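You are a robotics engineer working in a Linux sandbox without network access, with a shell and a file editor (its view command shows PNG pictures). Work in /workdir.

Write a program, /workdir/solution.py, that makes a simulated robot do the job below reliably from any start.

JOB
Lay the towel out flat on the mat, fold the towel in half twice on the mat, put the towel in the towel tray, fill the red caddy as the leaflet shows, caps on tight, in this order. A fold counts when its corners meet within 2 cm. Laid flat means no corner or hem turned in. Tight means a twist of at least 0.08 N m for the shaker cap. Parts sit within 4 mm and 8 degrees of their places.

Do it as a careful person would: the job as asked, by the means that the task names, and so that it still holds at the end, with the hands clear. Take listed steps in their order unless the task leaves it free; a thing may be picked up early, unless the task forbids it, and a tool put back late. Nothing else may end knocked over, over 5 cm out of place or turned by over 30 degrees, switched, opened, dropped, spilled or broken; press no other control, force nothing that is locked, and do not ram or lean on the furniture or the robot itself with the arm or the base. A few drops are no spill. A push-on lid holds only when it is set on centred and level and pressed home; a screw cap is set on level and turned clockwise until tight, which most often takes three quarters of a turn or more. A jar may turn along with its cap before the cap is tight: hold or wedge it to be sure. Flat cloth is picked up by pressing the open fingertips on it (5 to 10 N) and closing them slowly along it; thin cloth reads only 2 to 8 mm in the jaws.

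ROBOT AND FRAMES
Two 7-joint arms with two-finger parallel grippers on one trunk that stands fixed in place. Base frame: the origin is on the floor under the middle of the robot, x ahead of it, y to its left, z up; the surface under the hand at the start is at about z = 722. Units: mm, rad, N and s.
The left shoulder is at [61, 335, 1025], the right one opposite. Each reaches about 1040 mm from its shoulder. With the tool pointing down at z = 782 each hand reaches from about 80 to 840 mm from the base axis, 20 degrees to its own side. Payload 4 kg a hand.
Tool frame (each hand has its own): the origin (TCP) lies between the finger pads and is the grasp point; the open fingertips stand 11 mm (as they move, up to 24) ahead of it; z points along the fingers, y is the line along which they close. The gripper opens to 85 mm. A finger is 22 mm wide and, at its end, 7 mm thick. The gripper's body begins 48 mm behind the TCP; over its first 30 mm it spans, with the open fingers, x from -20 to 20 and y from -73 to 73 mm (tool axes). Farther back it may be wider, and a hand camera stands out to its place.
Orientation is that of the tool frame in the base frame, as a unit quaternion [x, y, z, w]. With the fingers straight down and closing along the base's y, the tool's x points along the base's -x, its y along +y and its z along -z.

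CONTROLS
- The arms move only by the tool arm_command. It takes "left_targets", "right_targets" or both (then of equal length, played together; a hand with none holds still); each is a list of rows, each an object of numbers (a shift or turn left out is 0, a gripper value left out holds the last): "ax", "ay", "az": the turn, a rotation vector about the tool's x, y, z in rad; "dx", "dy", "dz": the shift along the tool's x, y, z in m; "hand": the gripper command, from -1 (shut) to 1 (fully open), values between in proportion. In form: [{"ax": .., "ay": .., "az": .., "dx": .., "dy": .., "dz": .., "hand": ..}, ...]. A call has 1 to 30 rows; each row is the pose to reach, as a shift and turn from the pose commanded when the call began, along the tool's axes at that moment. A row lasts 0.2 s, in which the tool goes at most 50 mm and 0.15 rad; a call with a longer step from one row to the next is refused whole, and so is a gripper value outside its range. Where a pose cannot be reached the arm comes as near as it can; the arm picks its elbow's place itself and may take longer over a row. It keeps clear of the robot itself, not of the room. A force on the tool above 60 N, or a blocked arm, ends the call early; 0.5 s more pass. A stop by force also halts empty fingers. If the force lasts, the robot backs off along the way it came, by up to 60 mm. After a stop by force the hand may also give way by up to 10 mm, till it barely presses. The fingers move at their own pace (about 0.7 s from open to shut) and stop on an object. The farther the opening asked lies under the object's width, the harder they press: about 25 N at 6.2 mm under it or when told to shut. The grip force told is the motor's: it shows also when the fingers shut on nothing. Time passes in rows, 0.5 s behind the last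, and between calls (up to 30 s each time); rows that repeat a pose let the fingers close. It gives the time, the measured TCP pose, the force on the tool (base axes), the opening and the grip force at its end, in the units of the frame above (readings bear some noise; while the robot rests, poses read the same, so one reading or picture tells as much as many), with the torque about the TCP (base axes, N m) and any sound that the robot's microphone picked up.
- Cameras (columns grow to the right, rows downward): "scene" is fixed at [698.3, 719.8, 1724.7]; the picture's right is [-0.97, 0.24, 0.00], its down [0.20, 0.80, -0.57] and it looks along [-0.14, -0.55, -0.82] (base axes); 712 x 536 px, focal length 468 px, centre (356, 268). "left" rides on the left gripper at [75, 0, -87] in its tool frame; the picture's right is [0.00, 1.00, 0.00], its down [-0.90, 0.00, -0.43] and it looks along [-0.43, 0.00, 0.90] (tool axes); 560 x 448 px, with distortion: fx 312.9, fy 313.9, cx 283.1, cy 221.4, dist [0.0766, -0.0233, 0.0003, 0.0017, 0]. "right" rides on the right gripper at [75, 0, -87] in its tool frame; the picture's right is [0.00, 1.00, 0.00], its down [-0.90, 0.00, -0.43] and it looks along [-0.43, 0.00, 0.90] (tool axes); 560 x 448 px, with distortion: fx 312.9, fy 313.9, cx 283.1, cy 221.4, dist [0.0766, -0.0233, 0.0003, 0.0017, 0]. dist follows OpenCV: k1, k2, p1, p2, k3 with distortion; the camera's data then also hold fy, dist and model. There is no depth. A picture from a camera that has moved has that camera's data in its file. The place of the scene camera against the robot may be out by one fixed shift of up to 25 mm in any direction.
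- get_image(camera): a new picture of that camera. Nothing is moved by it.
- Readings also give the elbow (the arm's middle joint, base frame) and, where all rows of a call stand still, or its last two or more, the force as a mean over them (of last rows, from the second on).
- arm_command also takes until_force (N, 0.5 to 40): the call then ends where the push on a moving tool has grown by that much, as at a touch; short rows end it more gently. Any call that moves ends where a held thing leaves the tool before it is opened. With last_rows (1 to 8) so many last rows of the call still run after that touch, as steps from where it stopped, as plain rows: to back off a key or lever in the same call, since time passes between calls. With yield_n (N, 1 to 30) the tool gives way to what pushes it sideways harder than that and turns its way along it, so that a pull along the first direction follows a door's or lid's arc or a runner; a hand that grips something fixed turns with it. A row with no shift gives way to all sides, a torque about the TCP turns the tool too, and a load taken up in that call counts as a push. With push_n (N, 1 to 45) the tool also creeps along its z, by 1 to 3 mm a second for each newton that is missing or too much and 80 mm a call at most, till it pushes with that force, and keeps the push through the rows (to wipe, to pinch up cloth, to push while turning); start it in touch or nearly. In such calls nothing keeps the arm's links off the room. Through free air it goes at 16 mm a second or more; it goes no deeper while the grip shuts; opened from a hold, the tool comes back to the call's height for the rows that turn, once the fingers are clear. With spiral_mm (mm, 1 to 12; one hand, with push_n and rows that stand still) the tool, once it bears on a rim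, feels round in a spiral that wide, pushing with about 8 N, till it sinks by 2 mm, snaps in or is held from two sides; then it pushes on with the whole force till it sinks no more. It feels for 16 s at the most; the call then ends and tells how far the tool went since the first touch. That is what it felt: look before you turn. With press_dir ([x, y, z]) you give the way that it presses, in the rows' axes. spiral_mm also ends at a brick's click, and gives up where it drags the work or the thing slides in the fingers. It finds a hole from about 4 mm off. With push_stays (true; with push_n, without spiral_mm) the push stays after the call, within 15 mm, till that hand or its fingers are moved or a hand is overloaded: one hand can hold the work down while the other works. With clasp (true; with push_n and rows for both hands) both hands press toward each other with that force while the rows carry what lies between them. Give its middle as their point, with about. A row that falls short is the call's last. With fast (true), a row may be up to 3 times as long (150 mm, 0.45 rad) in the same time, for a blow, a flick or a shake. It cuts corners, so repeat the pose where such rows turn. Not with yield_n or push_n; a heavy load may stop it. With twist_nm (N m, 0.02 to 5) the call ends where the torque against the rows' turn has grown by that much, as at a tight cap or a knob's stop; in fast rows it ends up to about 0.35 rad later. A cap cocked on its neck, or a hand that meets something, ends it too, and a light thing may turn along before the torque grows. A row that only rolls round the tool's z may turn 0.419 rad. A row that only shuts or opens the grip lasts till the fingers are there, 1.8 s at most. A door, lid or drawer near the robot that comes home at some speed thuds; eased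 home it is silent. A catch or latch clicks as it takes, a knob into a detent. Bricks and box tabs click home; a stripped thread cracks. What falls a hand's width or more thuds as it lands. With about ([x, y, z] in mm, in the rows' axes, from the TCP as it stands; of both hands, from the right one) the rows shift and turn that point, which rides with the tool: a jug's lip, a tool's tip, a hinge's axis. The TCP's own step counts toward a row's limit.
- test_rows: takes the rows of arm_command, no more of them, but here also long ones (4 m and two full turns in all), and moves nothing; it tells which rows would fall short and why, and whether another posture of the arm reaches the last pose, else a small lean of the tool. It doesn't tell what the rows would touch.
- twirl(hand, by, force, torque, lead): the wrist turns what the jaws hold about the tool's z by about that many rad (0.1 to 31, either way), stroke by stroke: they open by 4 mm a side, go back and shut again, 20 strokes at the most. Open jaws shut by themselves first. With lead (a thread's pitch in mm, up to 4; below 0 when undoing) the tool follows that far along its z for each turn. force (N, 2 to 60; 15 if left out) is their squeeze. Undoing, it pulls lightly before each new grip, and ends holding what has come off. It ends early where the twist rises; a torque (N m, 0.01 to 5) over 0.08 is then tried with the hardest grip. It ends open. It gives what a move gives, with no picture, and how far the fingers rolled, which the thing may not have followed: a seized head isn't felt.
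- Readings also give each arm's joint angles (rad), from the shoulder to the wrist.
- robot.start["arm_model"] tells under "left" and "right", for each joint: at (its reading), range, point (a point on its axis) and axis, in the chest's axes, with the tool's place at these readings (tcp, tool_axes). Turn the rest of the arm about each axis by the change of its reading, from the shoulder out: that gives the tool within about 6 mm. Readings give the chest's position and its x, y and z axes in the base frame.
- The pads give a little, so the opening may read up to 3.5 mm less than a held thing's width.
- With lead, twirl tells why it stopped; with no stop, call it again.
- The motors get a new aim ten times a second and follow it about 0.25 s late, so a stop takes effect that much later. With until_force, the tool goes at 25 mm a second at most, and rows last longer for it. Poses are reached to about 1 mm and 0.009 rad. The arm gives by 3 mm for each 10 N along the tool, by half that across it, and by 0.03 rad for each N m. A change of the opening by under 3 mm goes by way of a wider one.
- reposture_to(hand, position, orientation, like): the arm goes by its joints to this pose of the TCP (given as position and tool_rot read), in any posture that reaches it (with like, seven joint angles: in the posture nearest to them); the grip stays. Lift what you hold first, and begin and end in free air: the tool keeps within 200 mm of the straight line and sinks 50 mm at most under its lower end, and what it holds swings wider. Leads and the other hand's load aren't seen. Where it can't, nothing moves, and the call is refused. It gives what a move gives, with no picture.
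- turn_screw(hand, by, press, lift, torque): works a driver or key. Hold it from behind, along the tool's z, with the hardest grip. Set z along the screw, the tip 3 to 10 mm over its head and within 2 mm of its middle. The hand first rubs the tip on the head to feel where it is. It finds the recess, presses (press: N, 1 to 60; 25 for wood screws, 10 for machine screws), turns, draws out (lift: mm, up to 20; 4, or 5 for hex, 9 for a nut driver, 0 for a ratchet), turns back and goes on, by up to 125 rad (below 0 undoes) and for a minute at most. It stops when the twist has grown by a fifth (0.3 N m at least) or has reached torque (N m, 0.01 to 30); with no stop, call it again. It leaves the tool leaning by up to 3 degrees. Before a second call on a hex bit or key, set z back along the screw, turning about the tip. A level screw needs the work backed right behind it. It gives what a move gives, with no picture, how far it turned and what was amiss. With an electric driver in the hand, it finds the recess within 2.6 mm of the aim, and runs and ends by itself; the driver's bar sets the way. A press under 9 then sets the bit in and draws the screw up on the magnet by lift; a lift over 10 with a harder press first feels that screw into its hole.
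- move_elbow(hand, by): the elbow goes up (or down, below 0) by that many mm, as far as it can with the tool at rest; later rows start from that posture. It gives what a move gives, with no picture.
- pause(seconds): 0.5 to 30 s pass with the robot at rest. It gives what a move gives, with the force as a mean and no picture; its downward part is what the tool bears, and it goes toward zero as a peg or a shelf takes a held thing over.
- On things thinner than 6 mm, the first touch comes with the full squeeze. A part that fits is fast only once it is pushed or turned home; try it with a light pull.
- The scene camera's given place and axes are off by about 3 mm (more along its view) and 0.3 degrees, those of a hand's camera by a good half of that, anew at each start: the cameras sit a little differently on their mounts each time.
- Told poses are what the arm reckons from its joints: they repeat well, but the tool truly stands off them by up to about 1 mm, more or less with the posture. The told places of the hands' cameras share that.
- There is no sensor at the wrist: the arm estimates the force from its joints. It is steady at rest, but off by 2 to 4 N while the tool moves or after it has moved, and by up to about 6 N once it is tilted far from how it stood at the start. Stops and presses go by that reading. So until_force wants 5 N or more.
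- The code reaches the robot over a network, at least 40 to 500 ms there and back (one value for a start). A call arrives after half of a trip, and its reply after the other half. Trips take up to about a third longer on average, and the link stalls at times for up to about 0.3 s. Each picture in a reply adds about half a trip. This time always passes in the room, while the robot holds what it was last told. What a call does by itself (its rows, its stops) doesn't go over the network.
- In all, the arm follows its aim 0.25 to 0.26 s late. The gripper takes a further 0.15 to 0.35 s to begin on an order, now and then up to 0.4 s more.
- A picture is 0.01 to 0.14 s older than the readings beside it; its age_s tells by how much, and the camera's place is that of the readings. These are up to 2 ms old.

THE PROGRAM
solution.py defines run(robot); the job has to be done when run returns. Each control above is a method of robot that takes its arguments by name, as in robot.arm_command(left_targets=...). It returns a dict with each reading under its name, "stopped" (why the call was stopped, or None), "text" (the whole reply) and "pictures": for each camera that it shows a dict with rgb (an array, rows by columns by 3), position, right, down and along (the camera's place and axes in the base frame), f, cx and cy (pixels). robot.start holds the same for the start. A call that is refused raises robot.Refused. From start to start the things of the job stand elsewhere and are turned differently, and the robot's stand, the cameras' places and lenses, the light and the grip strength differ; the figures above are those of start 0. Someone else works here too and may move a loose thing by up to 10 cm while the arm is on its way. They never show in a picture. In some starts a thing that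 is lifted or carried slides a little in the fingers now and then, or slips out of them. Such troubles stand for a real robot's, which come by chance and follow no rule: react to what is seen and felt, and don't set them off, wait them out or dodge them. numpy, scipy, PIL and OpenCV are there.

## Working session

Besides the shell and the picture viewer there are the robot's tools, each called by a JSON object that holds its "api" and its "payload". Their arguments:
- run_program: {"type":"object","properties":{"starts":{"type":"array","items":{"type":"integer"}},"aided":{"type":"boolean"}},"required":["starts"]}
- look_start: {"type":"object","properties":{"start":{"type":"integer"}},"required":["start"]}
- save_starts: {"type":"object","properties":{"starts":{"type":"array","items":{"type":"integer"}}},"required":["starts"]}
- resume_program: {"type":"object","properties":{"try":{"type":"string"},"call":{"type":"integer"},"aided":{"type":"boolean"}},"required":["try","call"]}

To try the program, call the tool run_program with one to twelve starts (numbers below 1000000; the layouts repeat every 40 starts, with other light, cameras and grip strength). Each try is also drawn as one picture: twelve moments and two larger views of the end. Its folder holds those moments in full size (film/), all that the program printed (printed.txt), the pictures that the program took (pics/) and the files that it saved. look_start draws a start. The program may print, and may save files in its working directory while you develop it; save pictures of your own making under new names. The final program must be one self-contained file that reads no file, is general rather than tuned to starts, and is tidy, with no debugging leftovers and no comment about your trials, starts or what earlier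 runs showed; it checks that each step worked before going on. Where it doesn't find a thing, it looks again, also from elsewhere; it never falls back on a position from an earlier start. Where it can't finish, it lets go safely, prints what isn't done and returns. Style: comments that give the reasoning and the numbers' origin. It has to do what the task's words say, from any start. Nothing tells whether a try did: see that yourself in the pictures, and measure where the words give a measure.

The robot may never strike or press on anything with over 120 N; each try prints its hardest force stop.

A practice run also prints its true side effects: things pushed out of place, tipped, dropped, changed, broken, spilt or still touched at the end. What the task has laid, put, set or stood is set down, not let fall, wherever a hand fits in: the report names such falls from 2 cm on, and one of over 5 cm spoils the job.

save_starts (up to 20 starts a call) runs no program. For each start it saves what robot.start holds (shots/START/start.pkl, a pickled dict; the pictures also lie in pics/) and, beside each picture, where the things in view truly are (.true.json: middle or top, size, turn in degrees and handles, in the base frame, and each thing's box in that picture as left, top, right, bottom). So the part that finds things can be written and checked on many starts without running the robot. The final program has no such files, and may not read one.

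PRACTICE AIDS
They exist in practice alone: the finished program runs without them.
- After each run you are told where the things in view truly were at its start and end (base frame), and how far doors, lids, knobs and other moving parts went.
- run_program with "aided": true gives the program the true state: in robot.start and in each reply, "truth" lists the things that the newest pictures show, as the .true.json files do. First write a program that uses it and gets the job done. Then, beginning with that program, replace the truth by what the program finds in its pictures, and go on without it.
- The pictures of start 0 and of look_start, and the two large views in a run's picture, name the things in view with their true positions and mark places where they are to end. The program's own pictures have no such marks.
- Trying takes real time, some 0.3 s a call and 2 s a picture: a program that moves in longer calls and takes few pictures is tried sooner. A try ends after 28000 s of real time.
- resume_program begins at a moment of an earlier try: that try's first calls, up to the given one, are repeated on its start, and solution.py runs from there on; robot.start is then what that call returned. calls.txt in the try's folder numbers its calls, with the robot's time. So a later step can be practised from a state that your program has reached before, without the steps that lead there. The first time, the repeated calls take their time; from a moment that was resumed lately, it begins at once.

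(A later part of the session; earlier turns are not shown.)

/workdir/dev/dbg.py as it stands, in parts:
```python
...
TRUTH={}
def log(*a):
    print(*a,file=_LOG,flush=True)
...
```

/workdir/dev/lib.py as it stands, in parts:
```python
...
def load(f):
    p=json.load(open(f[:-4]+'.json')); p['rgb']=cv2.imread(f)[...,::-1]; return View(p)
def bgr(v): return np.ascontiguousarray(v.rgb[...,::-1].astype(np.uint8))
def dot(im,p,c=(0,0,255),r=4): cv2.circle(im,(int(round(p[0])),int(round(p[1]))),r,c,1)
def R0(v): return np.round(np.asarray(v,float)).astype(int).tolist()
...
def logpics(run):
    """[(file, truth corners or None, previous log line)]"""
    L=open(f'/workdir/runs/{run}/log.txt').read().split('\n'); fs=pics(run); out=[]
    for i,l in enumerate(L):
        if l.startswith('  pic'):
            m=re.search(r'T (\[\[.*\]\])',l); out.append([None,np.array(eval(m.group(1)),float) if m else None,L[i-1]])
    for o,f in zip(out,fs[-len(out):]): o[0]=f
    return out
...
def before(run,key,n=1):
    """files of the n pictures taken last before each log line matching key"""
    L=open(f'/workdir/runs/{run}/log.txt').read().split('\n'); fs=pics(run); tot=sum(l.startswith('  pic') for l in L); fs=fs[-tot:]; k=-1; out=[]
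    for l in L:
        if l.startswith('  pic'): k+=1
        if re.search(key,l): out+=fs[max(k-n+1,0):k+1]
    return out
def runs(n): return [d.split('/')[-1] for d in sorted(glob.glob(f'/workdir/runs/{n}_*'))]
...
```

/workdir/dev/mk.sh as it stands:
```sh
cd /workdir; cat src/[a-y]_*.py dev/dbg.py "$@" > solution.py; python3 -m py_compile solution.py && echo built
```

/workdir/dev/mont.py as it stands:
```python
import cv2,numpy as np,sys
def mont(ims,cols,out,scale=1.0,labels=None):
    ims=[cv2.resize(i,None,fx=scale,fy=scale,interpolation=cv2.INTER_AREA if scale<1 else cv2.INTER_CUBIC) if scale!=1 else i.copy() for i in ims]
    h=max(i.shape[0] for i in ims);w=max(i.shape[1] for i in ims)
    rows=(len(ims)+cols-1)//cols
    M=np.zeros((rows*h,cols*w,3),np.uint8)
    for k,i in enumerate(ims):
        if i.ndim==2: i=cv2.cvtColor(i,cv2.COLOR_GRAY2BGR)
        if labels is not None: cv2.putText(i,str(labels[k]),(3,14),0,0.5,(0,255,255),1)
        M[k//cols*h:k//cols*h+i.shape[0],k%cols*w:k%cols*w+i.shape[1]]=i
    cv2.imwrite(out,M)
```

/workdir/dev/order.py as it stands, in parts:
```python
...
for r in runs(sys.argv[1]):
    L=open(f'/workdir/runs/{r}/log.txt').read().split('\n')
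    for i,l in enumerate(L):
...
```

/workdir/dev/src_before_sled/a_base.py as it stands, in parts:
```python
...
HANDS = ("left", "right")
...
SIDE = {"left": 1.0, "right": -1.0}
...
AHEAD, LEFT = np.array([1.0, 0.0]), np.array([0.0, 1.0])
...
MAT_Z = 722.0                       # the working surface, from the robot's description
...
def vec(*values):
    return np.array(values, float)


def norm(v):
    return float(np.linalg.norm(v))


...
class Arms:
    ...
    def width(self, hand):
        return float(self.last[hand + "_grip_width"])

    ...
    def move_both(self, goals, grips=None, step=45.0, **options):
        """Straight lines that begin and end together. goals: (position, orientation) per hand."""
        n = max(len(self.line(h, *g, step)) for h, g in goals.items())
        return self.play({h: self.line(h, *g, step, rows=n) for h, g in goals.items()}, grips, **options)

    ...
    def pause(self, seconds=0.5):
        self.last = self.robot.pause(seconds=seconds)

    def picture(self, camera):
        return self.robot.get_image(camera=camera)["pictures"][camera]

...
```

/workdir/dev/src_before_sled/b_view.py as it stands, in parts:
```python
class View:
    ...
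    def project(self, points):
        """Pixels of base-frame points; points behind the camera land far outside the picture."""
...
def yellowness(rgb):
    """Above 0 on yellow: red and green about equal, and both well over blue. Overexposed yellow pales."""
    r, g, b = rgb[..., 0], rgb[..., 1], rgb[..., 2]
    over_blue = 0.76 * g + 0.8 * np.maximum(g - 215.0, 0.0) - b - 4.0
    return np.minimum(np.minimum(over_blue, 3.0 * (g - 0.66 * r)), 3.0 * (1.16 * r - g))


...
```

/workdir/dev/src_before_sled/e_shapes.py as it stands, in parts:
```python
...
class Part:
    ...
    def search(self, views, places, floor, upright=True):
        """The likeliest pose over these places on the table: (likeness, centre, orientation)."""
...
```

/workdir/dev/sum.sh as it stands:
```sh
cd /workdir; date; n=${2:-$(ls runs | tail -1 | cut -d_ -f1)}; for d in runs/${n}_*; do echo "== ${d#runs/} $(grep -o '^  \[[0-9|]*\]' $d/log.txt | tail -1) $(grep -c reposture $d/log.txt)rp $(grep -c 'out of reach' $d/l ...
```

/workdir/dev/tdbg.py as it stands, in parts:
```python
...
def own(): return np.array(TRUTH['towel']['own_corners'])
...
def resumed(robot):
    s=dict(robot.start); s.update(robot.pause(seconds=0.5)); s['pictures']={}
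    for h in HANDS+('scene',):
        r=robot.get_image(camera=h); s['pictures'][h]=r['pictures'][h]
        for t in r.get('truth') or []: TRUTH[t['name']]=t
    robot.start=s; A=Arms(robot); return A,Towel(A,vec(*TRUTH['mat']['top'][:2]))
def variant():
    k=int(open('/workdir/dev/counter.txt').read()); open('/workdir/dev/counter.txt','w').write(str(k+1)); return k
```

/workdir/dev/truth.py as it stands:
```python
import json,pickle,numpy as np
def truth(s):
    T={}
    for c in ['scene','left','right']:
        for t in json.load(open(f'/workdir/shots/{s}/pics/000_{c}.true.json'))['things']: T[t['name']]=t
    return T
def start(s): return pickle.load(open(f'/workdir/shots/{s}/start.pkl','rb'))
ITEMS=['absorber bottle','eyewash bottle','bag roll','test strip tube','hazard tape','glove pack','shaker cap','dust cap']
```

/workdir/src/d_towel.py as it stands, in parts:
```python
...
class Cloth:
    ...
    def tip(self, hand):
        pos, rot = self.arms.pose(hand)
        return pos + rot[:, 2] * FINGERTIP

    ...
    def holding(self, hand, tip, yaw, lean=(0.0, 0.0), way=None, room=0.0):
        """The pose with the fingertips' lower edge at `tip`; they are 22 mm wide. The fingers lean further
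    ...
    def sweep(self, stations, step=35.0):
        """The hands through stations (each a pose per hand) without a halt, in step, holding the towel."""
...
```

View /workdir/dev/a.png

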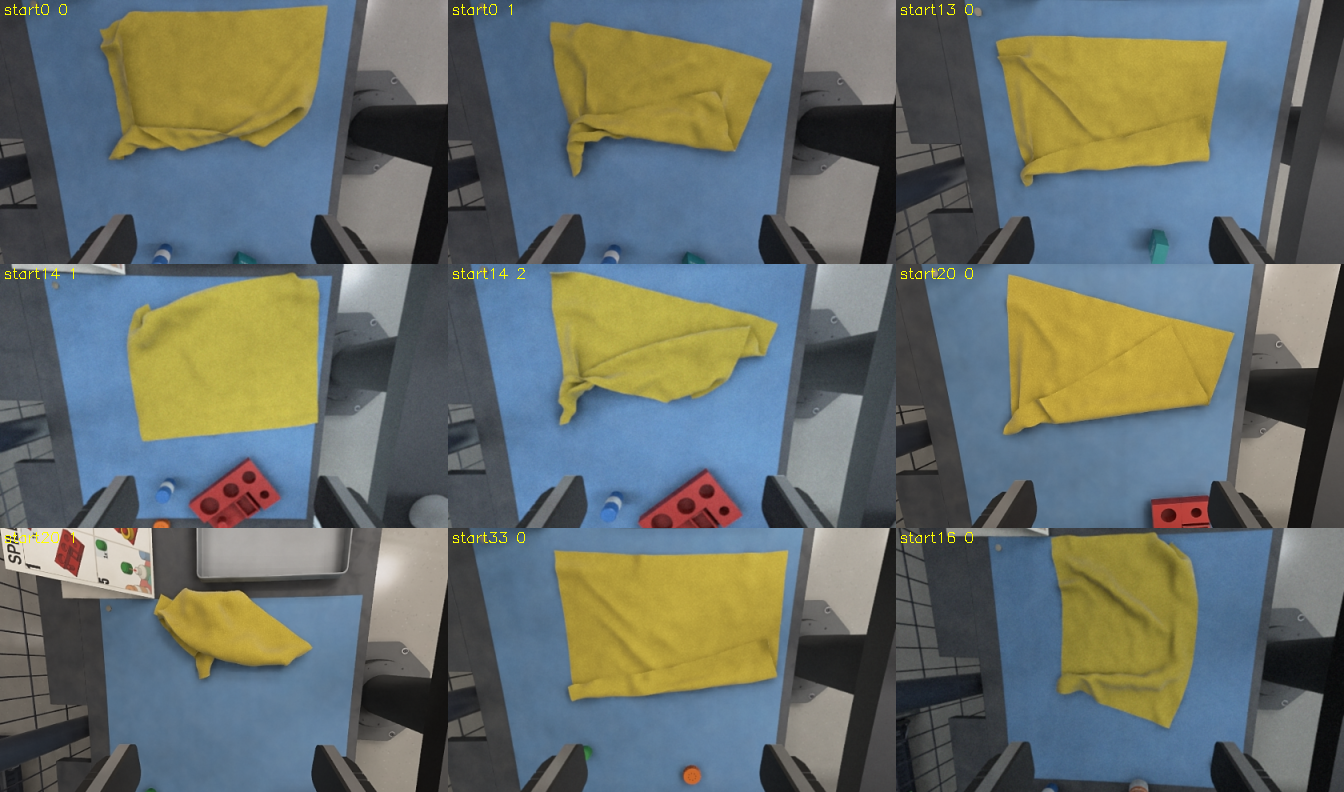

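```bash
cd /workdir/dev && cat > flatstat.py <<'F'
from lib import *
for n in sys.argv[1:]:
  for r in runs(n):
    L=open(f'/workdir/runs/{r}/log.txt').read().split('\n'); C=None; cl=None; st=None
    for i,l in enumerate(L):
        m=re.search(r'T (\[\[.*\]\])',l)
        if m: C=np.array(eval(m.group(1)),float)
        if l.startswith('> find_diagonal'): st=dict(h=0,cl=None,ph='d')
        if st is None: continue
        m=re.match(r'  \[.*?\] n1 ([lr]) \[(.*?)\]>\[(.*?)\] w([\d.]+) F',l)
        if m and st['ph']=='d' and float(m.group(4))<20 and ' r [' not in l[25:]:
            p=np.array(eval(m.group(3)),float); st['h']+=1
            c=C[np.argmin(np.linalg.norm(C-p,axis=1))]
            if m.group(1)=='l': st['cl']=(R0(p-c),float(m.group(4)))
        if l.startswith('< find_diagonal'): st['ph']='e'; st['diag']=l.split()[-1]
        if st['ph']=='e' and "'until_force': 6.0" in l:
            q=re.findall(r'>\[(.*?)\] w([\d.]+)',l); st['taut']=(round(norm(np.subtract(eval(q[0][0]),eval(q[1][0])))),q[0][1],q[1][1])
        if l.startswith('R flat') or l.startswith('R SETB'):
            m=re.search(r'\] ([\d.]+) ([\d.]+) ',l)
            print(r[:3],r[9:],'h',st['h'],st['cl'],st.get('diag'),st.get('taut'),'open '+m.group(2) if m else l[10:40]); st=None
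F
python3 flatstat.py 053 057 | sed "s/'//g; s/, /,/g"
```

```text
053 0 h 2 ([5,-8,18],2.1) 505.3 (210,2.1,11.2) open 0.99
053 1 h 2 ([1,-6,16],2.0) 502.4 (220,1.6,3.2) open 0.97
053 13 h 7 ([-2,-6,23],1.6) 504.8 (212,1.6,9.6) open 0.93
053 14 h 2 ([0,-2,18],1.6) 496.4 (238,1.6,3.2) open 0.98
053 25 h 2 ([1,-11,16],2.0) 507.8 (222,2.0,11.2) open 0.97
053 25 h 1 None 458.4 (261,2.8,2.5) open 0.81
053 25 h 1 None 448.81 (261,2.5,3.2) open 0.69
053 25 h 2 None 468.7 None the arms stopped short with th
053 30 h 3 ([-7,12,16],2.4) 508.1 (215,2.0,2.8) open 0.72
053 30 h 4 ([-1,-4,15],1.6) 478.8 (239,1.6,3.2) open 0.77
053 30 h 1 None 508.9 (188,2.0,2.4) open 0.91
053 30 h 3 ([4,3,21],2.0) 500.0 (234,2.0,2.8) open 0.8
053 32 h 3 ([-2,2,17],1.6) 509.2 (248,1.6,2.8) open 0.99
053 33 h 2 ([3,7,20],2.1) 509.8 (232,2.1,2.7) open 0.98
053 36 h 4 ([2,-1,15],1.9) 509.6 (259,1.5,10.4) the arms stopped short with th
053 36 h 3 ([1,1,16],1.5) 489.1 None the towels third corner isnt
053 36 h 2 ([26,-47,16],1.5) 509.6 (217,1.5,11.1) open 0.97
053 47 h 2 ([3,6,18],1.6) 502.8 (239,1.6,2.8) open 0.98
053 50 h 2 ([2,2,16],1.5) 489.4 (224,1.5,3.4) open 0.96
053 58 h 2 ([12,-12,26],1.6) 489.9 (221,1.6,3.2) open 0.43
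053 58 h 1 None 440.2 None the towels third corner isnt
053 58 h 3 ([-20,-77,-40],0.0) None None the fingers missed the towels
057 0 h 3 ([-4,-102,23],1.1) 510.7 (214,1.1,2.5) open 0.67
057 0 h 2 ([-3,3,23],1.5) 475.4 (214,1.5,3.2) open 0.56
057 0 h 2 ([-6,-8,24],1.5) 481.1 (196,1.5,2.5) open 0.98
057 1 h 2 ([1,0,19],2.0) 501.1 (235,2.0,2.3) open 0.97
057 10 h 3 ([59,-59,-87],1.2) 510.1 (239,1.2,3.6) open 0.97
057 13 h 4 ([2,-3,27],2.0) 501.8 (201,2.0,2.9) open 0.72
057 13 h 2 ([2,-6,26],1.6) 481.2 (216,1.6,2.3) open 0.92
057 14 h 2 ([4,-8,19],2.0) 509.9 (226,2.0,2.4) open 0.97
057 14 h 2 ([1,2,19],1.6) 492.5 (197,1.6,2.4) open 0.51
057 14 h 2 ([2,-11,18],1.6) 485.7 (212,1.6,8.4) open 0.97
057 16 h 2 ([-12,7,22],2.9) 501.5 (262,0.0,2.5) the left hand doesnt hold the
057 16 h 2 ([2,0,21],1.5) 513.7 (261,1.5,2.9) open 0.79
057 16 h 2 ([2,-2,17],1.5) 509.0 (237,1.5,2.9) open 0.94
057 16 h 2 ([27,-45,20],1.5) 510.5 (252,1.5,3.2) open 0.96
057 18 h 2 ([4,-10,18],1.5) 481.4 (252,1.3,2.4) open 0.97
057 20 h 2 ([2,-20,19],0.8) 481.5 (227,0.8,3.2) open 0.64
057 20 h 2 ([9,-19,21],1.6) 486.4 (221,0.8,4.4) open 0.31
057 20 h 2 ([2,0,18],2.0) 506.5 None the towels third corner isnt
057 25 h 2 ([-1,-8,18],2.0) 490.0 (219,2.0,11.2) open 0.95
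057 32 h 4 ([73,-139,23],0.0) None None the fingers missed the towels
057 33 h 4 ([-1,-2,18],2.1) 511.0 (220,2.1,2.4) open 0.78
057 33 h 2 ([-2,-12,21],1.5) 508.7 (212,1.5,2.7) open 0.94
057 7 h 2 ([-6,-10,18],2.0) 475.7 (188,2.0,10.5) open 0.92
```

```bash
cd /workdir && cat dev/call.py; for r in 057_start33 057_start0 057_start13 057_start20; do python3 dev/call.py $r '^> draw_flat' | head -2; done
cat > dev/e28.py <<'F'
def body(robot):
    A,T=resumed(robot); y=T.lane+20; hang=395.0
    def rep(tag):
        A.picture('scene'); C=own(); L=T.tip('left'); iL=np.argmin(np.linalg.norm(C-L,axis=1)); iR=np.argmin(np.linalg.norm(C-T.tip('right'),axis=1))
        free=sorted(set(range(4))-{iL,iR},key=lambda i:(i-iL)%2==0)
        log('R',tag,'T2',R0(C[free[0]]-L),'R',R0(C[free[1]]-T.tip('right')),'apart',round(norm(C[free[0]]-C[free[1]])),TRUTH['towel']['lies_open'],[A.width(h) for h in HANDS])
    def held(x,z,width,yaw=1.4,lean=0.3):
        return {h:T.holding(h,vec(x,y+SIDE[h]*width/2,MAT_Z+z),0.0 if h=='right' else yaw,AHEAD*lean*(z>100)) for h in HANDS}
    mid=450.0
    T.sweep([held(mid,250,182),held(mid,hang+35,190)],45.0)
    A.move_both(held(mid,hang+35,262),step=4.0,until_force=6.0); w=norm(T.tip('left')-T.tip('right'))-5
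    rep('hang')
    k=variant()//4
    if k==0:
        for yaw in (-0.2,1.4):
            T.sweep([held(mid,hang+35,w-8,yaw)]); A.pause(1.0); rep('yaw%.1f'%yaw)
    near,far=T.near+13,T.near+382
    T.sweep([held(far+60,hang+20,w)],30.0)
    T.sweep([held(far+52,hang-12,w),held(far+10,hang-38,w),held(far-50,hang-115,w),held(near+70,65,w),held(near+30,50,w)],30.0); rep('back')
    T.sweep([held(near+60,250,w),held(near+30,hang+35,w)],40.0); rep('hang2')
    s=far-455
    T.sweep([held(s,hang+5,w)],30.0)
    T.sweep([held(s+8,hang-12,w),held(s+50,hang-38,w),held(s+110,hang-115,w),held(far-70,55,w),held(far,26,w)],30.0); rep('forth')
F
echo 0 > dev/counter.txt; bash dev/mk.sh dev/tdbg.py dev/e28.py
```

```text
import sys,re
# call.py run regex : call numbers just before each log line matching regex
run,key=sys.argv[1],sys.argv[2]
calls=[]
for l in open(f'/workdir/runs/{run}/calls.txt'):
    m=re.match(r'\s*(\d+)\D+?([\d.]+) s',l) or re.match(r'\s*(\d+)\s+([\d.]+)',l)
    if m: calls.append((int(m.group(1)),float(m.group(2)),l))
moves=[c for c in calls if 'arm_command' in c[2]]
k=0
for l in open(f'/workdir/runs/{run}/log.txt'):
    m=re.match(r'  \[(\d+)\|',l)
    if m: t=float(m.group(1))
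    elif re.search(key,l): print(min(moves,key=lambda c:abs(c[1]-t))[:2],l.strip()[:70])
(104, 168.5) > draw_flat 1.0 194.0
(170, 293.1) > draw_flat 1.0 194.0
(74, 149.4) > draw_flat 1.0 194.0
(142, 302.8) > draw_flat 1.0 194.0
(100, 150.4) > draw_flat 1.0 194.0
(160, 277.2) > draw_flat 1.0 194.0
(60, 112.5) > draw_flat 1.0 194.0
(128, 243.0) > draw_flat 1.0 194.0
built
```

{"api": "resume_program", "payload": {"try": "057_start33", "call": 104, "aided": true}}

```text
start 33: the program ran to its end; ended at 203 s after 21 calls; force stops 0; side effects: sk cloth is still touched; picture: runs/058_start33/film.png
truly, at the start (base frame, mm): towel middle [726.0, 143.0, 741.0], its own corners [[688.0, 221.0, 724.0], [793.0, 186.0, 727.0], [771.0, 120.0, 751.0], [602.0, 68.0, 723.0]], 29% lying open; mat top [600.0, 5.0, 722.0], turned -90.0 degrees; tray top [510.0, -390.0, 724.0], turned -90.0 degrees; spill kit caddy middle [407.0, 414.0, 736.0], turned -95.0 degrees; absorber bottle middle [543.0, 345.0, 757.0], turned 128.0 degrees; eyewash bottle middle [630.0, 492.0, 757.0], turned -85.0 degrees; bag roll middle [527.0, 561.0, 755.0], turned -170.0 degrees; test strip tube middle [631.0, 406.0, 750.0], turned 55.0 degrees; hazard tape middle [717.0, 450.0, 729.0], turned 165.0 degrees; glove pack middle [644.0, 342.0, 750.0], turned -156.0 degrees; shaker cap middle [503.0, 196.0, 729.0], turned -33.0 degrees; towel tray middle [510.0, -390.0, 735.0], turned -90.0 degrees
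truly, at the end (base frame, mm): towel middle [551.0, -81.0, 729.0], its own corners [[378.0, -80.0, 735.0], [354.0, -217.0, 723.0], [742.0, -185.0, 738.0], [724.0, 29.0, 788.0]], 75% lying open; mat top [600.0, 5.0, 722.0], turned -90.0 degrees; tray top [510.0, -390.0, 724.0], turned -90.0 degrees; spill kit caddy middle [407.0, 414.0, 736.0], turned -95.0 degrees; eyewash bottle middle [630.0, 492.0, 757.0], turned -85.0 degrees; bag roll middle [527.0, 561.0, 755.0], turned -170.0 degrees; test strip tube middle [631.0, 406.0, 750.0], turned 55.0 degrees; glove pack middle [644.0, 342.0, 750.0], turned -156.0 degrees; shaker cap middle [503.0, 196.0, 729.0], turned -33.0 degrees; leaflet middle [849.0, -415.0, 804.0], turned -90.0 degrees; towel tray middle [510.0, -390.0, 735.0], turned -90.0 degrees
```

{"api": "resume_program", "payload": {"try": "057_start0", "call": 74, "aided": true}}

```text
start 0: the program ran to its end; ended at 192 s after 21 calls; force stops 0; side effects: sk cloth is still touched; picture: runs/059_start0/film.png
truly, at the start (base frame, mm): towel middle [850.0, 152.0, 740.0], its own corners [[795.0, 213.0, 723.0], [898.0, 227.0, 723.0], [889.0, 139.0, 754.0], [771.0, 48.0, 723.0]], 30% lying open; mat top [650.0, 5.0, 722.0], turned -90.0 degrees; tray top [560.0, -390.0, 724.0], turned -90.0 degrees; spill kit caddy middle [448.0, 384.0, 736.0], turned -92.0 degrees; absorber bottle middle [869.0, 449.0, 757.0], turned 42.0 degrees; eyewash bottle middle [611.0, 376.0, 757.0], turned 120.0 degrees; bag roll middle [719.0, 213.0, 757.0], turned 67.0 degrees; test strip tube middle [697.0, 548.0, 750.0], turned -3.0 degrees; hazard tape middle [697.0, 366.0, 729.0], turned 6.0 degrees; glove pack middle [549.0,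 237.0, 752.0], turned -119.0 degrees; shaker cap middle [634.0, 449.0, 727.0], turned -110.0 degrees; dust cap middle [640.0, 544.0, 730.0], turned 150.0 degrees
truly, at the end (base frame, mm): towel middle [625.0, -99.0, 734.0], its own corners [[772.0, 43.0, 769.0], [792.0, -186.0, 738.0], [425.0, -241.0, 723.0], [524.0, 21.0, 723.0]], 71% lying open; mat top [650.0, 5.0, 722.0], turned -90.0 degrees; tray top [560.0, -390.0, 724.0], turned -90.0 degrees; spill kit caddy middle [448.0, 384.0, 736.0], turned -92.0 degrees; absorber bottle middle [869.0, 449.0, 757.0], turned 42.0 degrees; eyewash bottle middle [611.0, 376.0, 757.0], turned 120.0 degrees; bag roll middle [719.0, 213.0, 757.0], turned 67.0 degrees; test strip tube middle [697.0, 548.0, 750.0], turned -3.0 degrees; hazard tape middle [697.0, 366.0, 729.0], turned 6.0 degrees; glove pack middle [549.0, 237.0, 752.0], turned -119.0 degrees; shaker cap middle [634.0, 449.0, 727.0], turned -110.0 degrees; dust cap middle [640.0, 544.0, 730.0], turned 150.0 degrees; leaflet middle [899.0, -415.0, 804.0], turned -90.0 degrees; towel tray middle [560.0, -390.0, 735.0], turned -90.0 degrees
```

{"api": "resume_program", "payload": {"try": "057_start20", "call": 60, "aided": true}}

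```text
start 20: the program ran to its end; ended at 147 s after 21 calls; force stops 0; side effects: sk cloth is still touched; picture: runs/060_start20/film.png
truly, at the start (base frame, mm): towel middle [740.0, 95.0, 741.0], its own corners [[681.0, 182.0, 723.0], [796.0, 161.0, 723.0], [761.0, 43.0, 776.0], [618.0, -40.0, 723.0]], 35% lying open; mat top [600.0, 5.0, 722.0], turned -90.0 degrees; tray top [510.0, -390.0, 724.0], turned -90.0 degrees; spill kit caddy middle [417.0, 263.0, 738.0], turned -85.0 degrees; absorber bottle middle [620.0, 425.0, 757.0], turned 53.0 degrees; eyewash bottle middle [796.0, 312.0, 757.0], turned 23.0 degrees; bag roll middle [609.0, 565.0, 755.0], turned 14.0 degrees; test strip tube middle [754.0, 476.0, 750.0], turned -14.0 degrees; hazard tape middle [658.0, 292.0, 729.0], turned -43.0 degrees; glove pack middle [579.0, 285.0, 751.0], turned 13.0 degrees; shaker cap middle [471.0, 483.0, 727.0], turned -51.0 degrees; towel tray middle [510.0, -390.0, 735.0], turned -90.0 degrees
truly, at the end (base frame, mm): towel middle [579.0, -79.0, 735.0], its own corners [[453.0, -134.0, 743.0], [354.0, -132.0, 723.0], [740.0, -197.0, 725.0], [723.0, 30.0, 793.0]], 58% lying open; mat top [600.0, 5.0, 722.0], turned -90.0 degrees; tray top [510.0, -390.0, 724.0], turned -90.0 degrees; spill kit caddy middle [417.0, 263.0, 738.0], turned -85.0 degrees; absorber bottle middle [620.0, 425.0, 757.0], turned 53.0 degrees; hazard tape middle [658.0, 292.0, 729.0], turned -43.0 degrees; glove pack middle [579.0, 285.0, 751.0], turned 13.0 degrees; shaker cap middle [471.0, 483.0, 727.0], turned -51.0 degrees; leaflet middle [849.0, -415.0, 804.0], turned -90.0 degrees; towel tray middle [510.0, -390.0, 735.0], turned -90.0 degrees
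```

```bash
cd /workdir && for n in $(ls runs | cut -d_ -f1 | sort -u | tail -3); do bash dev/sum.sh '^R' $n 200; done
```

```text
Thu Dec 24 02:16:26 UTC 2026
== 058_start33   [203|514] 0rp 0oor
R hang T2 [-39,-134,-327] R [-18,-33,-353] apart 123 0.11 [2.1,2.4]
R yaw-0.2 T2 [-109,8,-343] R [-19,-39,-352] apart 268 0.11 [2.4,2.4]
R yaw1.4 T2 [-41,-132,-333] R [-21,-48,-351] apart 130 0.11 [2.1,2.4]
R back T2 [252,-122,-50] R [310,-36,-47] apart 142 0.62 [2.1,2.4]
R hang2 T2 [-52,-134,-331] R [-23,-40,-353] apart 126 0.12 [2.1,2.4]
R forth T2 [-350,-121,-13] R [-373,-42,-25] apart 140 0.75 [2.1,2.4]
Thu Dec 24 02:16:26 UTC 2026
== 059_start0   [192|450] 0rp 0oor
R hang T2 [-9,-11,-274] R [-31,-34,-349] apart 256 0.11 [1.1,2.9]
R yaw-0.2 T2 [-26,10,-282] R [-30,-41,-349] apart 262 0.12 [2.5,2.9]
R yaw1.4 T2 [-12,3,-285] R [-33,-43,-349] apart 269 0.12 [1.1,2.5]
R back T2 [240,4,-38] R [302,-29,-45] apart 258 0.58 [1.1,2.5]
R hang2 T2 [-34,9,-280] R [-17,-37,-349] apart 271 0.11 [1.1,2.5]
R forth T2 [-251,-20,-24] R [-353,-67,-25] apart 280 0.71 [1.1,2.9]
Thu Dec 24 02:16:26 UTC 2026
== 060_start20   [146|338] 0rp 0oor
R hang T2 [-88,-159,-242] R [-24,59,-356] apart 127 0.11 [0.8,3.2]
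R yaw-0.2 T2 [-77,-155,-251] R [-20,61,-362] apart 126 0.1 [0.8,3.6]
R yaw1.4 T2 [-29,-201,-251] R [-16,45,-364] apart 114 0.1 [0.8,2.4]
R back T2 [182,-172,-49] R [309,53,-45] apart 127 0.46 [0.8,2.4]
R hang2 T2 [-35,-184,-246] R [-11,48,-364] apart 119 0.09 [0.8,2.4]
R forth T2 [-273,-178,-4] R [-374,48,-26] apart 101 0.58 [0.8,2.4]
```

```bash
cd /workdir/dev && python3 - <<'F'
from lib import *
ims=[];lab=[]
for r,idx in (('057_start16',[1,2,3,4,5,6]),('057_start14',[0]),('057_start7',[1]),('057_start0',[2])):
    fs=before(r,'^R flat')
    for i in idx: ims.append(cv2.imread(fs[i])[:270,90:470]); lab.append(r[4:]+' %d'%i)
mont(ims,3,'/workdir/dev/a.png',1.1,lab)
F
grep -E '^> take_edge|^R flat|^> draw' ../runs/057_start16/log.txt | cut -c1-60 | sed -n '4,22p' | tr '\n' ';'; echo;  awk '/^> take_edge/{f=1} f{print} /^R flat/{if(f)exit}' ../runs/057_start14/log.txt | cut -c1-190
```

```text
> draw_flat 1.0 194.0;R flat [379, 389, 274, 292] [8, 3] 0.908 0.94 19 err [4, 1, ;> take_edge Outline -1.0;> draw_flat -1.0 171.6;R flat [384, 395, 280, 292] [17, 9] 0.914 0.95 27 err [7, 7,;> take_edge Outline -1.0;> draw_flat -1.0 161.63;R flat [380, 395, 269, 290] [14, 13] 0.891 0.93 31 err [4, 7;> take_edge Outline 1.0;> draw_flat 1.0 158.94;R flat [385, 393, 283, 293] [8, 17] 0.927 0.96 16 err [4, 31;> take_edge Outline 1.0;> draw_flat 1.0 160.39;R flat [395, 394, 289, 294] [4, 9] 0.954 0.99 11 err [3, 6, ;> take_edge Outline -1.0;> draw_flat -1.0 168.12;R flat [379, 396, 286, 288] [4, 13] 0.923 0.95 17 err [9, 14;> draw_flat 1.0 194.0;R flat [380, 387, 287, 292] [3, 5] 0.924 0.96 17 err [2, 0, ;
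> take_edge Outline -1.0
  [140|339] n12 r [369,-72,803]>[367,-73,802] w50.4 F[2,-2,-1] l [383,148,803]>[382,148,803] w50.4 F[0,-1,1]  
  [142|342] n10 r [369,-72,758]>[369,-72,758] w50.4 F[2,0,-1] l [383,148,758]>[384,148,758] w50.4 F[-1,0,1] {'until_force': 14.0} 
  [144|344] n3 r [369,-72,748]>[369,-72,748] w50.4 F[2,0,-1] l [383,148,748]>[383,148,748] w50.4 F[1,0,1]  
  [147|353] n10 r [371,-47,748]>[372,-46,748] w3.6 F[2,-2,6] l [382,123,748]>[382,123,748] w4.0 F[0,0,8] {'push_n': 7.0} 
  [148|357] n3 l [382,123,868]>[382,123,865] w2.4 F[-1,0,0] r [372,-46,868]>[371,-47,864] w2.4 F[3,-2,-3]  
< take_edge None
> draw_flat -1.0 168.01
  [151|366] n12 l [613,95,1178]>[613,95,1178] w2.4 F[0,0,2] r [613,-70,1178]>[612,-69,1178] w2.4 F[1,-3,-2]  
  [153|371] n6 l [613,114,1178]>[612,111,1178] w2.4 F[0,-3,1] r [613,-89,1178]>[612,-86,1179] w2.4 F[1,2,-2] {'until_force': 6.0} 
  [155|377] n7 l [800,111,1148]>[800,112,1146] w2.4 F[0,-2,0] r [800,-86,1148]>[801,-88,1148] w2.4 F[2,1,-2]  
  [160|391] n21 l [418,109,772]>[418,109,772] w2.4 F[0,0,1] r [418,-84,772]>[420,-84,771] w2.4 F[2,-1,-1]  
  [162|396] n4 l [418,97,749]>[418,97,749] w2.4 F[-1,0,1] r [418,-72,749]>[418,-72,749] w2.4 F[3,-2,-2]  
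  [164|403] n11 l [418,139,749]>[418,139,743] w54.4 F[0,-2,2] r [418,-114,749]>[417,-114,748] w54.4 F[2,-1,-2] {'push_n': 5.0} 
  [166|405] n3 l [358,139,743]>[359,138,743] w54.4 F[1,-1,4] r [357,-114,748]>[359,-113,744] w55.2 F[4,0,5] {'push_n': 5.0} 
  [167|407] n3 l [359,138,853]>[358,139,851] w54.4 F[0,0,0] r [359,-113,854]>[358,-114,851] w54.4 F[2,0,-1]  
< draw_flat None
  [170|409] n12 l [541,72,1105]>[542,72,1106] w85.2 F[1,-1,1] r [430,-368,1080]>[430,-366,1082] w85.2 F[0,-1,-2]  
  pic 19 left T [[326,123,723],[366,-135,723],[680,-109,723],[718,166,723]] 0.93 752.0
  [171|411] n2 l [528,70,1175]>[528,70,1175] w85.2 F[0,-1,1] r [430,-368,1080]>[430,-367,1079] w85.2 F[-1,0,-3]  
  pic 20 left T [[326,123,723],[366,-135,723],[680,-109,723],[718,166,723]] 0.93 752.0
R flat [396, 379, 261, 301] [23, 27] 0.886 0.93 30 err [1, 40, 53, 2]
```

View /workdir/dev/a.png

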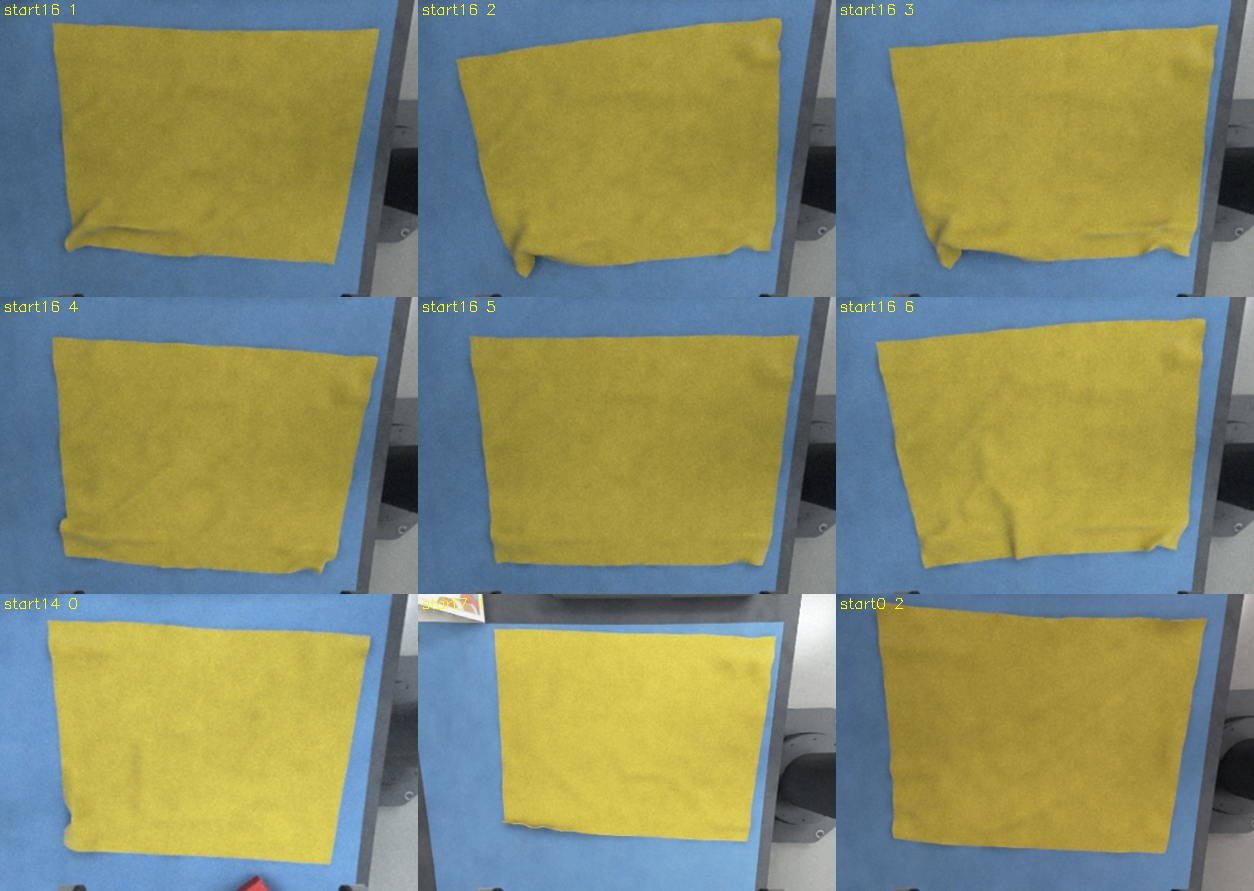

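```bash
cd /workdir && tail -n 42 runs/057_start32/log.txt | grep -v 'pic.*\(1[05]\|1[36]\|2[12]\) ' | cut -c1-250 | tail -n 30; echo; awk '/^R SETB/{n++} n>=2' runs/057_start20/log.txt | grep -v 'n[234] . [^ ]* w8[45]' | grep -v '^  pic.*1[34][0-9][0-9]\.0$' | cut -c1-170 | tail -n 32
```

```text
  pic 17 left T [[598,6,1250],[592,21,1406],[617,100,1089],[566,77,1011]] 0.12 1453.0
  [85|158] n2 l [472,178,1082]>[471,178,1082] w85.2 F[-1,1,-4]  
  pic 18 left T [[606,5,1249],[592,21,1406],[616,102,1089],[566,77,1011]] 0.12 1453.0
  [87|164] n4 l [607,215,1082]>[608,214,1083] w85.2 F[-2,-1,-4]  
  pic 19 left T [[606,4,1250],[592,21,1406],[615,102,1089],[564,79,1012]] 0.12 1453.0
  [90|175] n10 l [638,-45,1026]>[641,-46,1027] w85.2 F[0,0,-5]  
  [92|179] n1 l [641,-46,1027]>[641,-46,1027] w0.0 F[0,0,-5]  
  [94|184] n3 l [612,51,1033]>[612,50,1032] w85.2 F[-1,0,-5]  
  [95|187] n4 l [539,197,1080]>[538,196,1081] w85.2 F[-1,0,-4]  
  pic 20 left T [[599,9,1250],[592,21,1406],[633,84,1087],[609,33,1012]] 0.1 1453.0
  [97|192] n2 l [472,178,1080]>[472,178,1081] w85.2 F[-2,0,-5]  
  [99|198] n4 l [607,215,1080]>[607,215,1079] w85.2 F[-2,0,-4]  
  [103|207] n11 l [640,-57,1030]>[639,-58,1029] w85.2 F[-1,1,-5]  
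  [105|212] n1 l [639,-58,1029]>[639,-57,1029] w0.0 F[-1,1,-5]  
  [107|217] n3 l [613,39,1037]>[613,39,1037] w85.2 F[-1,0,-5]  
  [109|222] n4 l [539,197,1080]>[541,196,1081] w85.2 F[-2,1,-5]  
  [110|227] n2 l [472,178,1080]>[471,178,1080] w85.2 F[0,0,-4]  
  pic 24 left T [[612,4,1249],[592,22,1406],[612,95,1087],[564,69,1011]] 0.12 1453.0
  [113|234] n4 l [607,215,1080]>[607,215,1081] w85.2 F[-2,-1,-4]  
  pic 25 left T [[605,5,1249],[592,21,1406],[615,102,1089],[568,77,1011]] 0.12 1453.0
  [116|244] n11 l [641,-61,1034]>[641,-62,1033] w85.2 F[-1,1,-6]  
  [118|248] n1 l [641,-62,1033]>[641,-62,1034] w0.0 F[-1,0,-5]  
  [120|254] n3 l [615,35,1041]>[615,35,1041] w85.2 F[-1,-1,-4]  
R SETBACK the fingers missed the towel's lowest corner
> put_down
  [126|267] n23 l [430,394,1080]>[430,394,1080] w85.2 F[1,0,-1]  
  [128|274] n6 r [654,-6,1230]>[637,-2,1280] w1.6 F[-1,0,1]  ['right hand out of reach, : row 5 (row 5: joint 4 at its end (1 is at the shoulder); short by 18.0 mm and 0.07 rad)']
  [130|278] n2 r [654,-6,1230]>[638,-3,1271] w1.6 F[0,0,0]  ['right hand out of reach, : row 1 (row 1: joint 4 at its end (1 is at the shoulder); short by 17.0 mm and 0.07 rad)']
  reposture right [654, -6, 1230] [0.281, 0.82, 0.653, 0.024, -1.222, 1.873, -2.403] > [0.281, 0.82, 0.653, 0.024, -1.222, 1.873, -2.403] False
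R EXC  0.5)) for h in holders})|    ~~~~~~~~~~~^^^^^^^^^^^^^^^^^^^^^^^^^^^^^^^^^^^^^^^^^^^^^^^^^^^^^^^^^^^^^^^^^^^^^^^^^^^|  File "solution.py", line 319, in travel|    raise Setback("the %s hand can't get to %s" % (hand, np.round(pos)))|<run_path>.S

  [324|768] n1 r [619,-168,1030]>[619,-169,1030] w1.6 F[-2,0,-1]  
  [327|775] n7 l [550,116,1220]>[549,116,1220] w2.8 F[-1,-1,0] r [550,-280,1220]>[550,-280,1219] w1.6 F[-2,0,-1]  
  [328|778] n2 l [550,41,1220]>[550,41,1220] w2.8 F[-1,-1,-1] r [550,-205,1220]>[550,-204,1220] w1.6 F[-2,-2,-2]  
  [330|782] n1 l [550,41,1220]>[550,41,1220] w60.0 F[0,1,0]  
  [331|787] n6 l [530,198,1120]>[530,199,1120] w60.0 F[-1,-1,0] r [590,-82,1430]>[590,-82,1430] w1.6 F[-2,1,-1]  
  [338|804] n7 l [587,-13,1031]>[588,-12,1032] w84.8 F[0,-3,-2]  
  [345|816] n1 l [588,-12,1032]>[588,-14,1032] w2.0 F[1,-2,-1]  
  [347|823] n7 l [550,113,1220]>[551,112,1221] w2.0 F[0,-1,0] r [550,-277,1220]>[550,-276,1220] w1.6 F[-2,-1,-2]  
  [351|830] n10 l [550,178,1220]>[549,175,1220] w0.4 F[1,0,0] r [550,-342,1220]>[550,-339,1220] w1.6 F[-2,-1,1] {'until_force': 6.0} ["stopped in row 10 (left hand): the 
< find_diagonal 506.5
> change_to_edge 506.5
  [353|836] n6 l [650,151,1000]>[651,152,1000] w0.4 F[-1,-1,-1] r [650,-355,1000]>[650,-355,1000] w1.6 F[-1,-2,0]  
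  [357|844] n13 l [400,151,840]>[401,152,840] w0.4 F[-1,0,-1] r [400,-355,795]>[400,-355,795] w1.6 F[-1,0,-1]  
  [359|847] n1 r [400,-355,795]>[400,-355,795] w50.4 F[-1,0,-1]  
  [360|848] n3 r [400,-355,925]>[399,-356,925] w50.4 F[-2,1,-2]  
  [365|850] n19 r [513,-38,919]>[513,-38,920] w85.2 F[0,-1,0]  
  pic 47 right T [[628,-361,725],[374,-342,725],[565,-376,725],[633,-207,723]] 0.35 779.0
R SETBACK the towel's third corner isn't in view
> put_down
  [368|853] n11 r [430,-462,1080]>[430,-462,1078] w85.2 F[-1,-1,0]  
  [371|855] n8 l [605,-102,900]>[604,-102,900] w0.4 F[0,0,0]  
  [373|856] n4 l [475,-102,792]>[475,-102,791] w0.4 F[-1,-1,0]  
  [375|857] n1 l [475,-102,791]>[475,-102,792] w60.4 F[-1,-1,0]  
  [376|858] n3 l [475,-102,922]>[475,-102,921] w60.4 F[-1,-1,0]  
< put_down None
  [382|861] n26 l [536,-24,1056]>[536,-25,1057] w85.2 F[0,0,-1] r [430,-462,1080]>[429,-463,1081] w85.2 F[-1,0,0]  
  pic 48 left T [[628,-361,725],[374,-342,725],[565,-376,725],[633,-207,723]] 0.35 779.0
R SETBACK the towel isn't in view
> put_down
  [386|864] n12 l [430,298,1080]>[431,298,1079] w85.2 F[-1,-1,0]  
  [387|865] n1 r [430,-462,1080]>[430,-462,1080] w85.2 F[-2,0,0]  
< put_down None
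```

```bash
cd /workdir/dev && python3 - <<'F'
from lib import *
lp=logpics('057_start32'); ims=[]
for f,C,_ in lp[16:19]:
    v=load(f); im=bgr(v); m=yellowness(cv2.GaussianBlur(v.rgb,(0,0),0.8))>0; im[m]=im[m]//2+(0,0,127)
    for c in C: dot(im,v.project(c),(0,255,0))
    dot(im,v.project(vec(638,-48,1010)),(255,0,0),6); ims.append(im)
mont(ims,3,'/workdir/dev/a.png',0.7)
F
```

```text
(no output)
```

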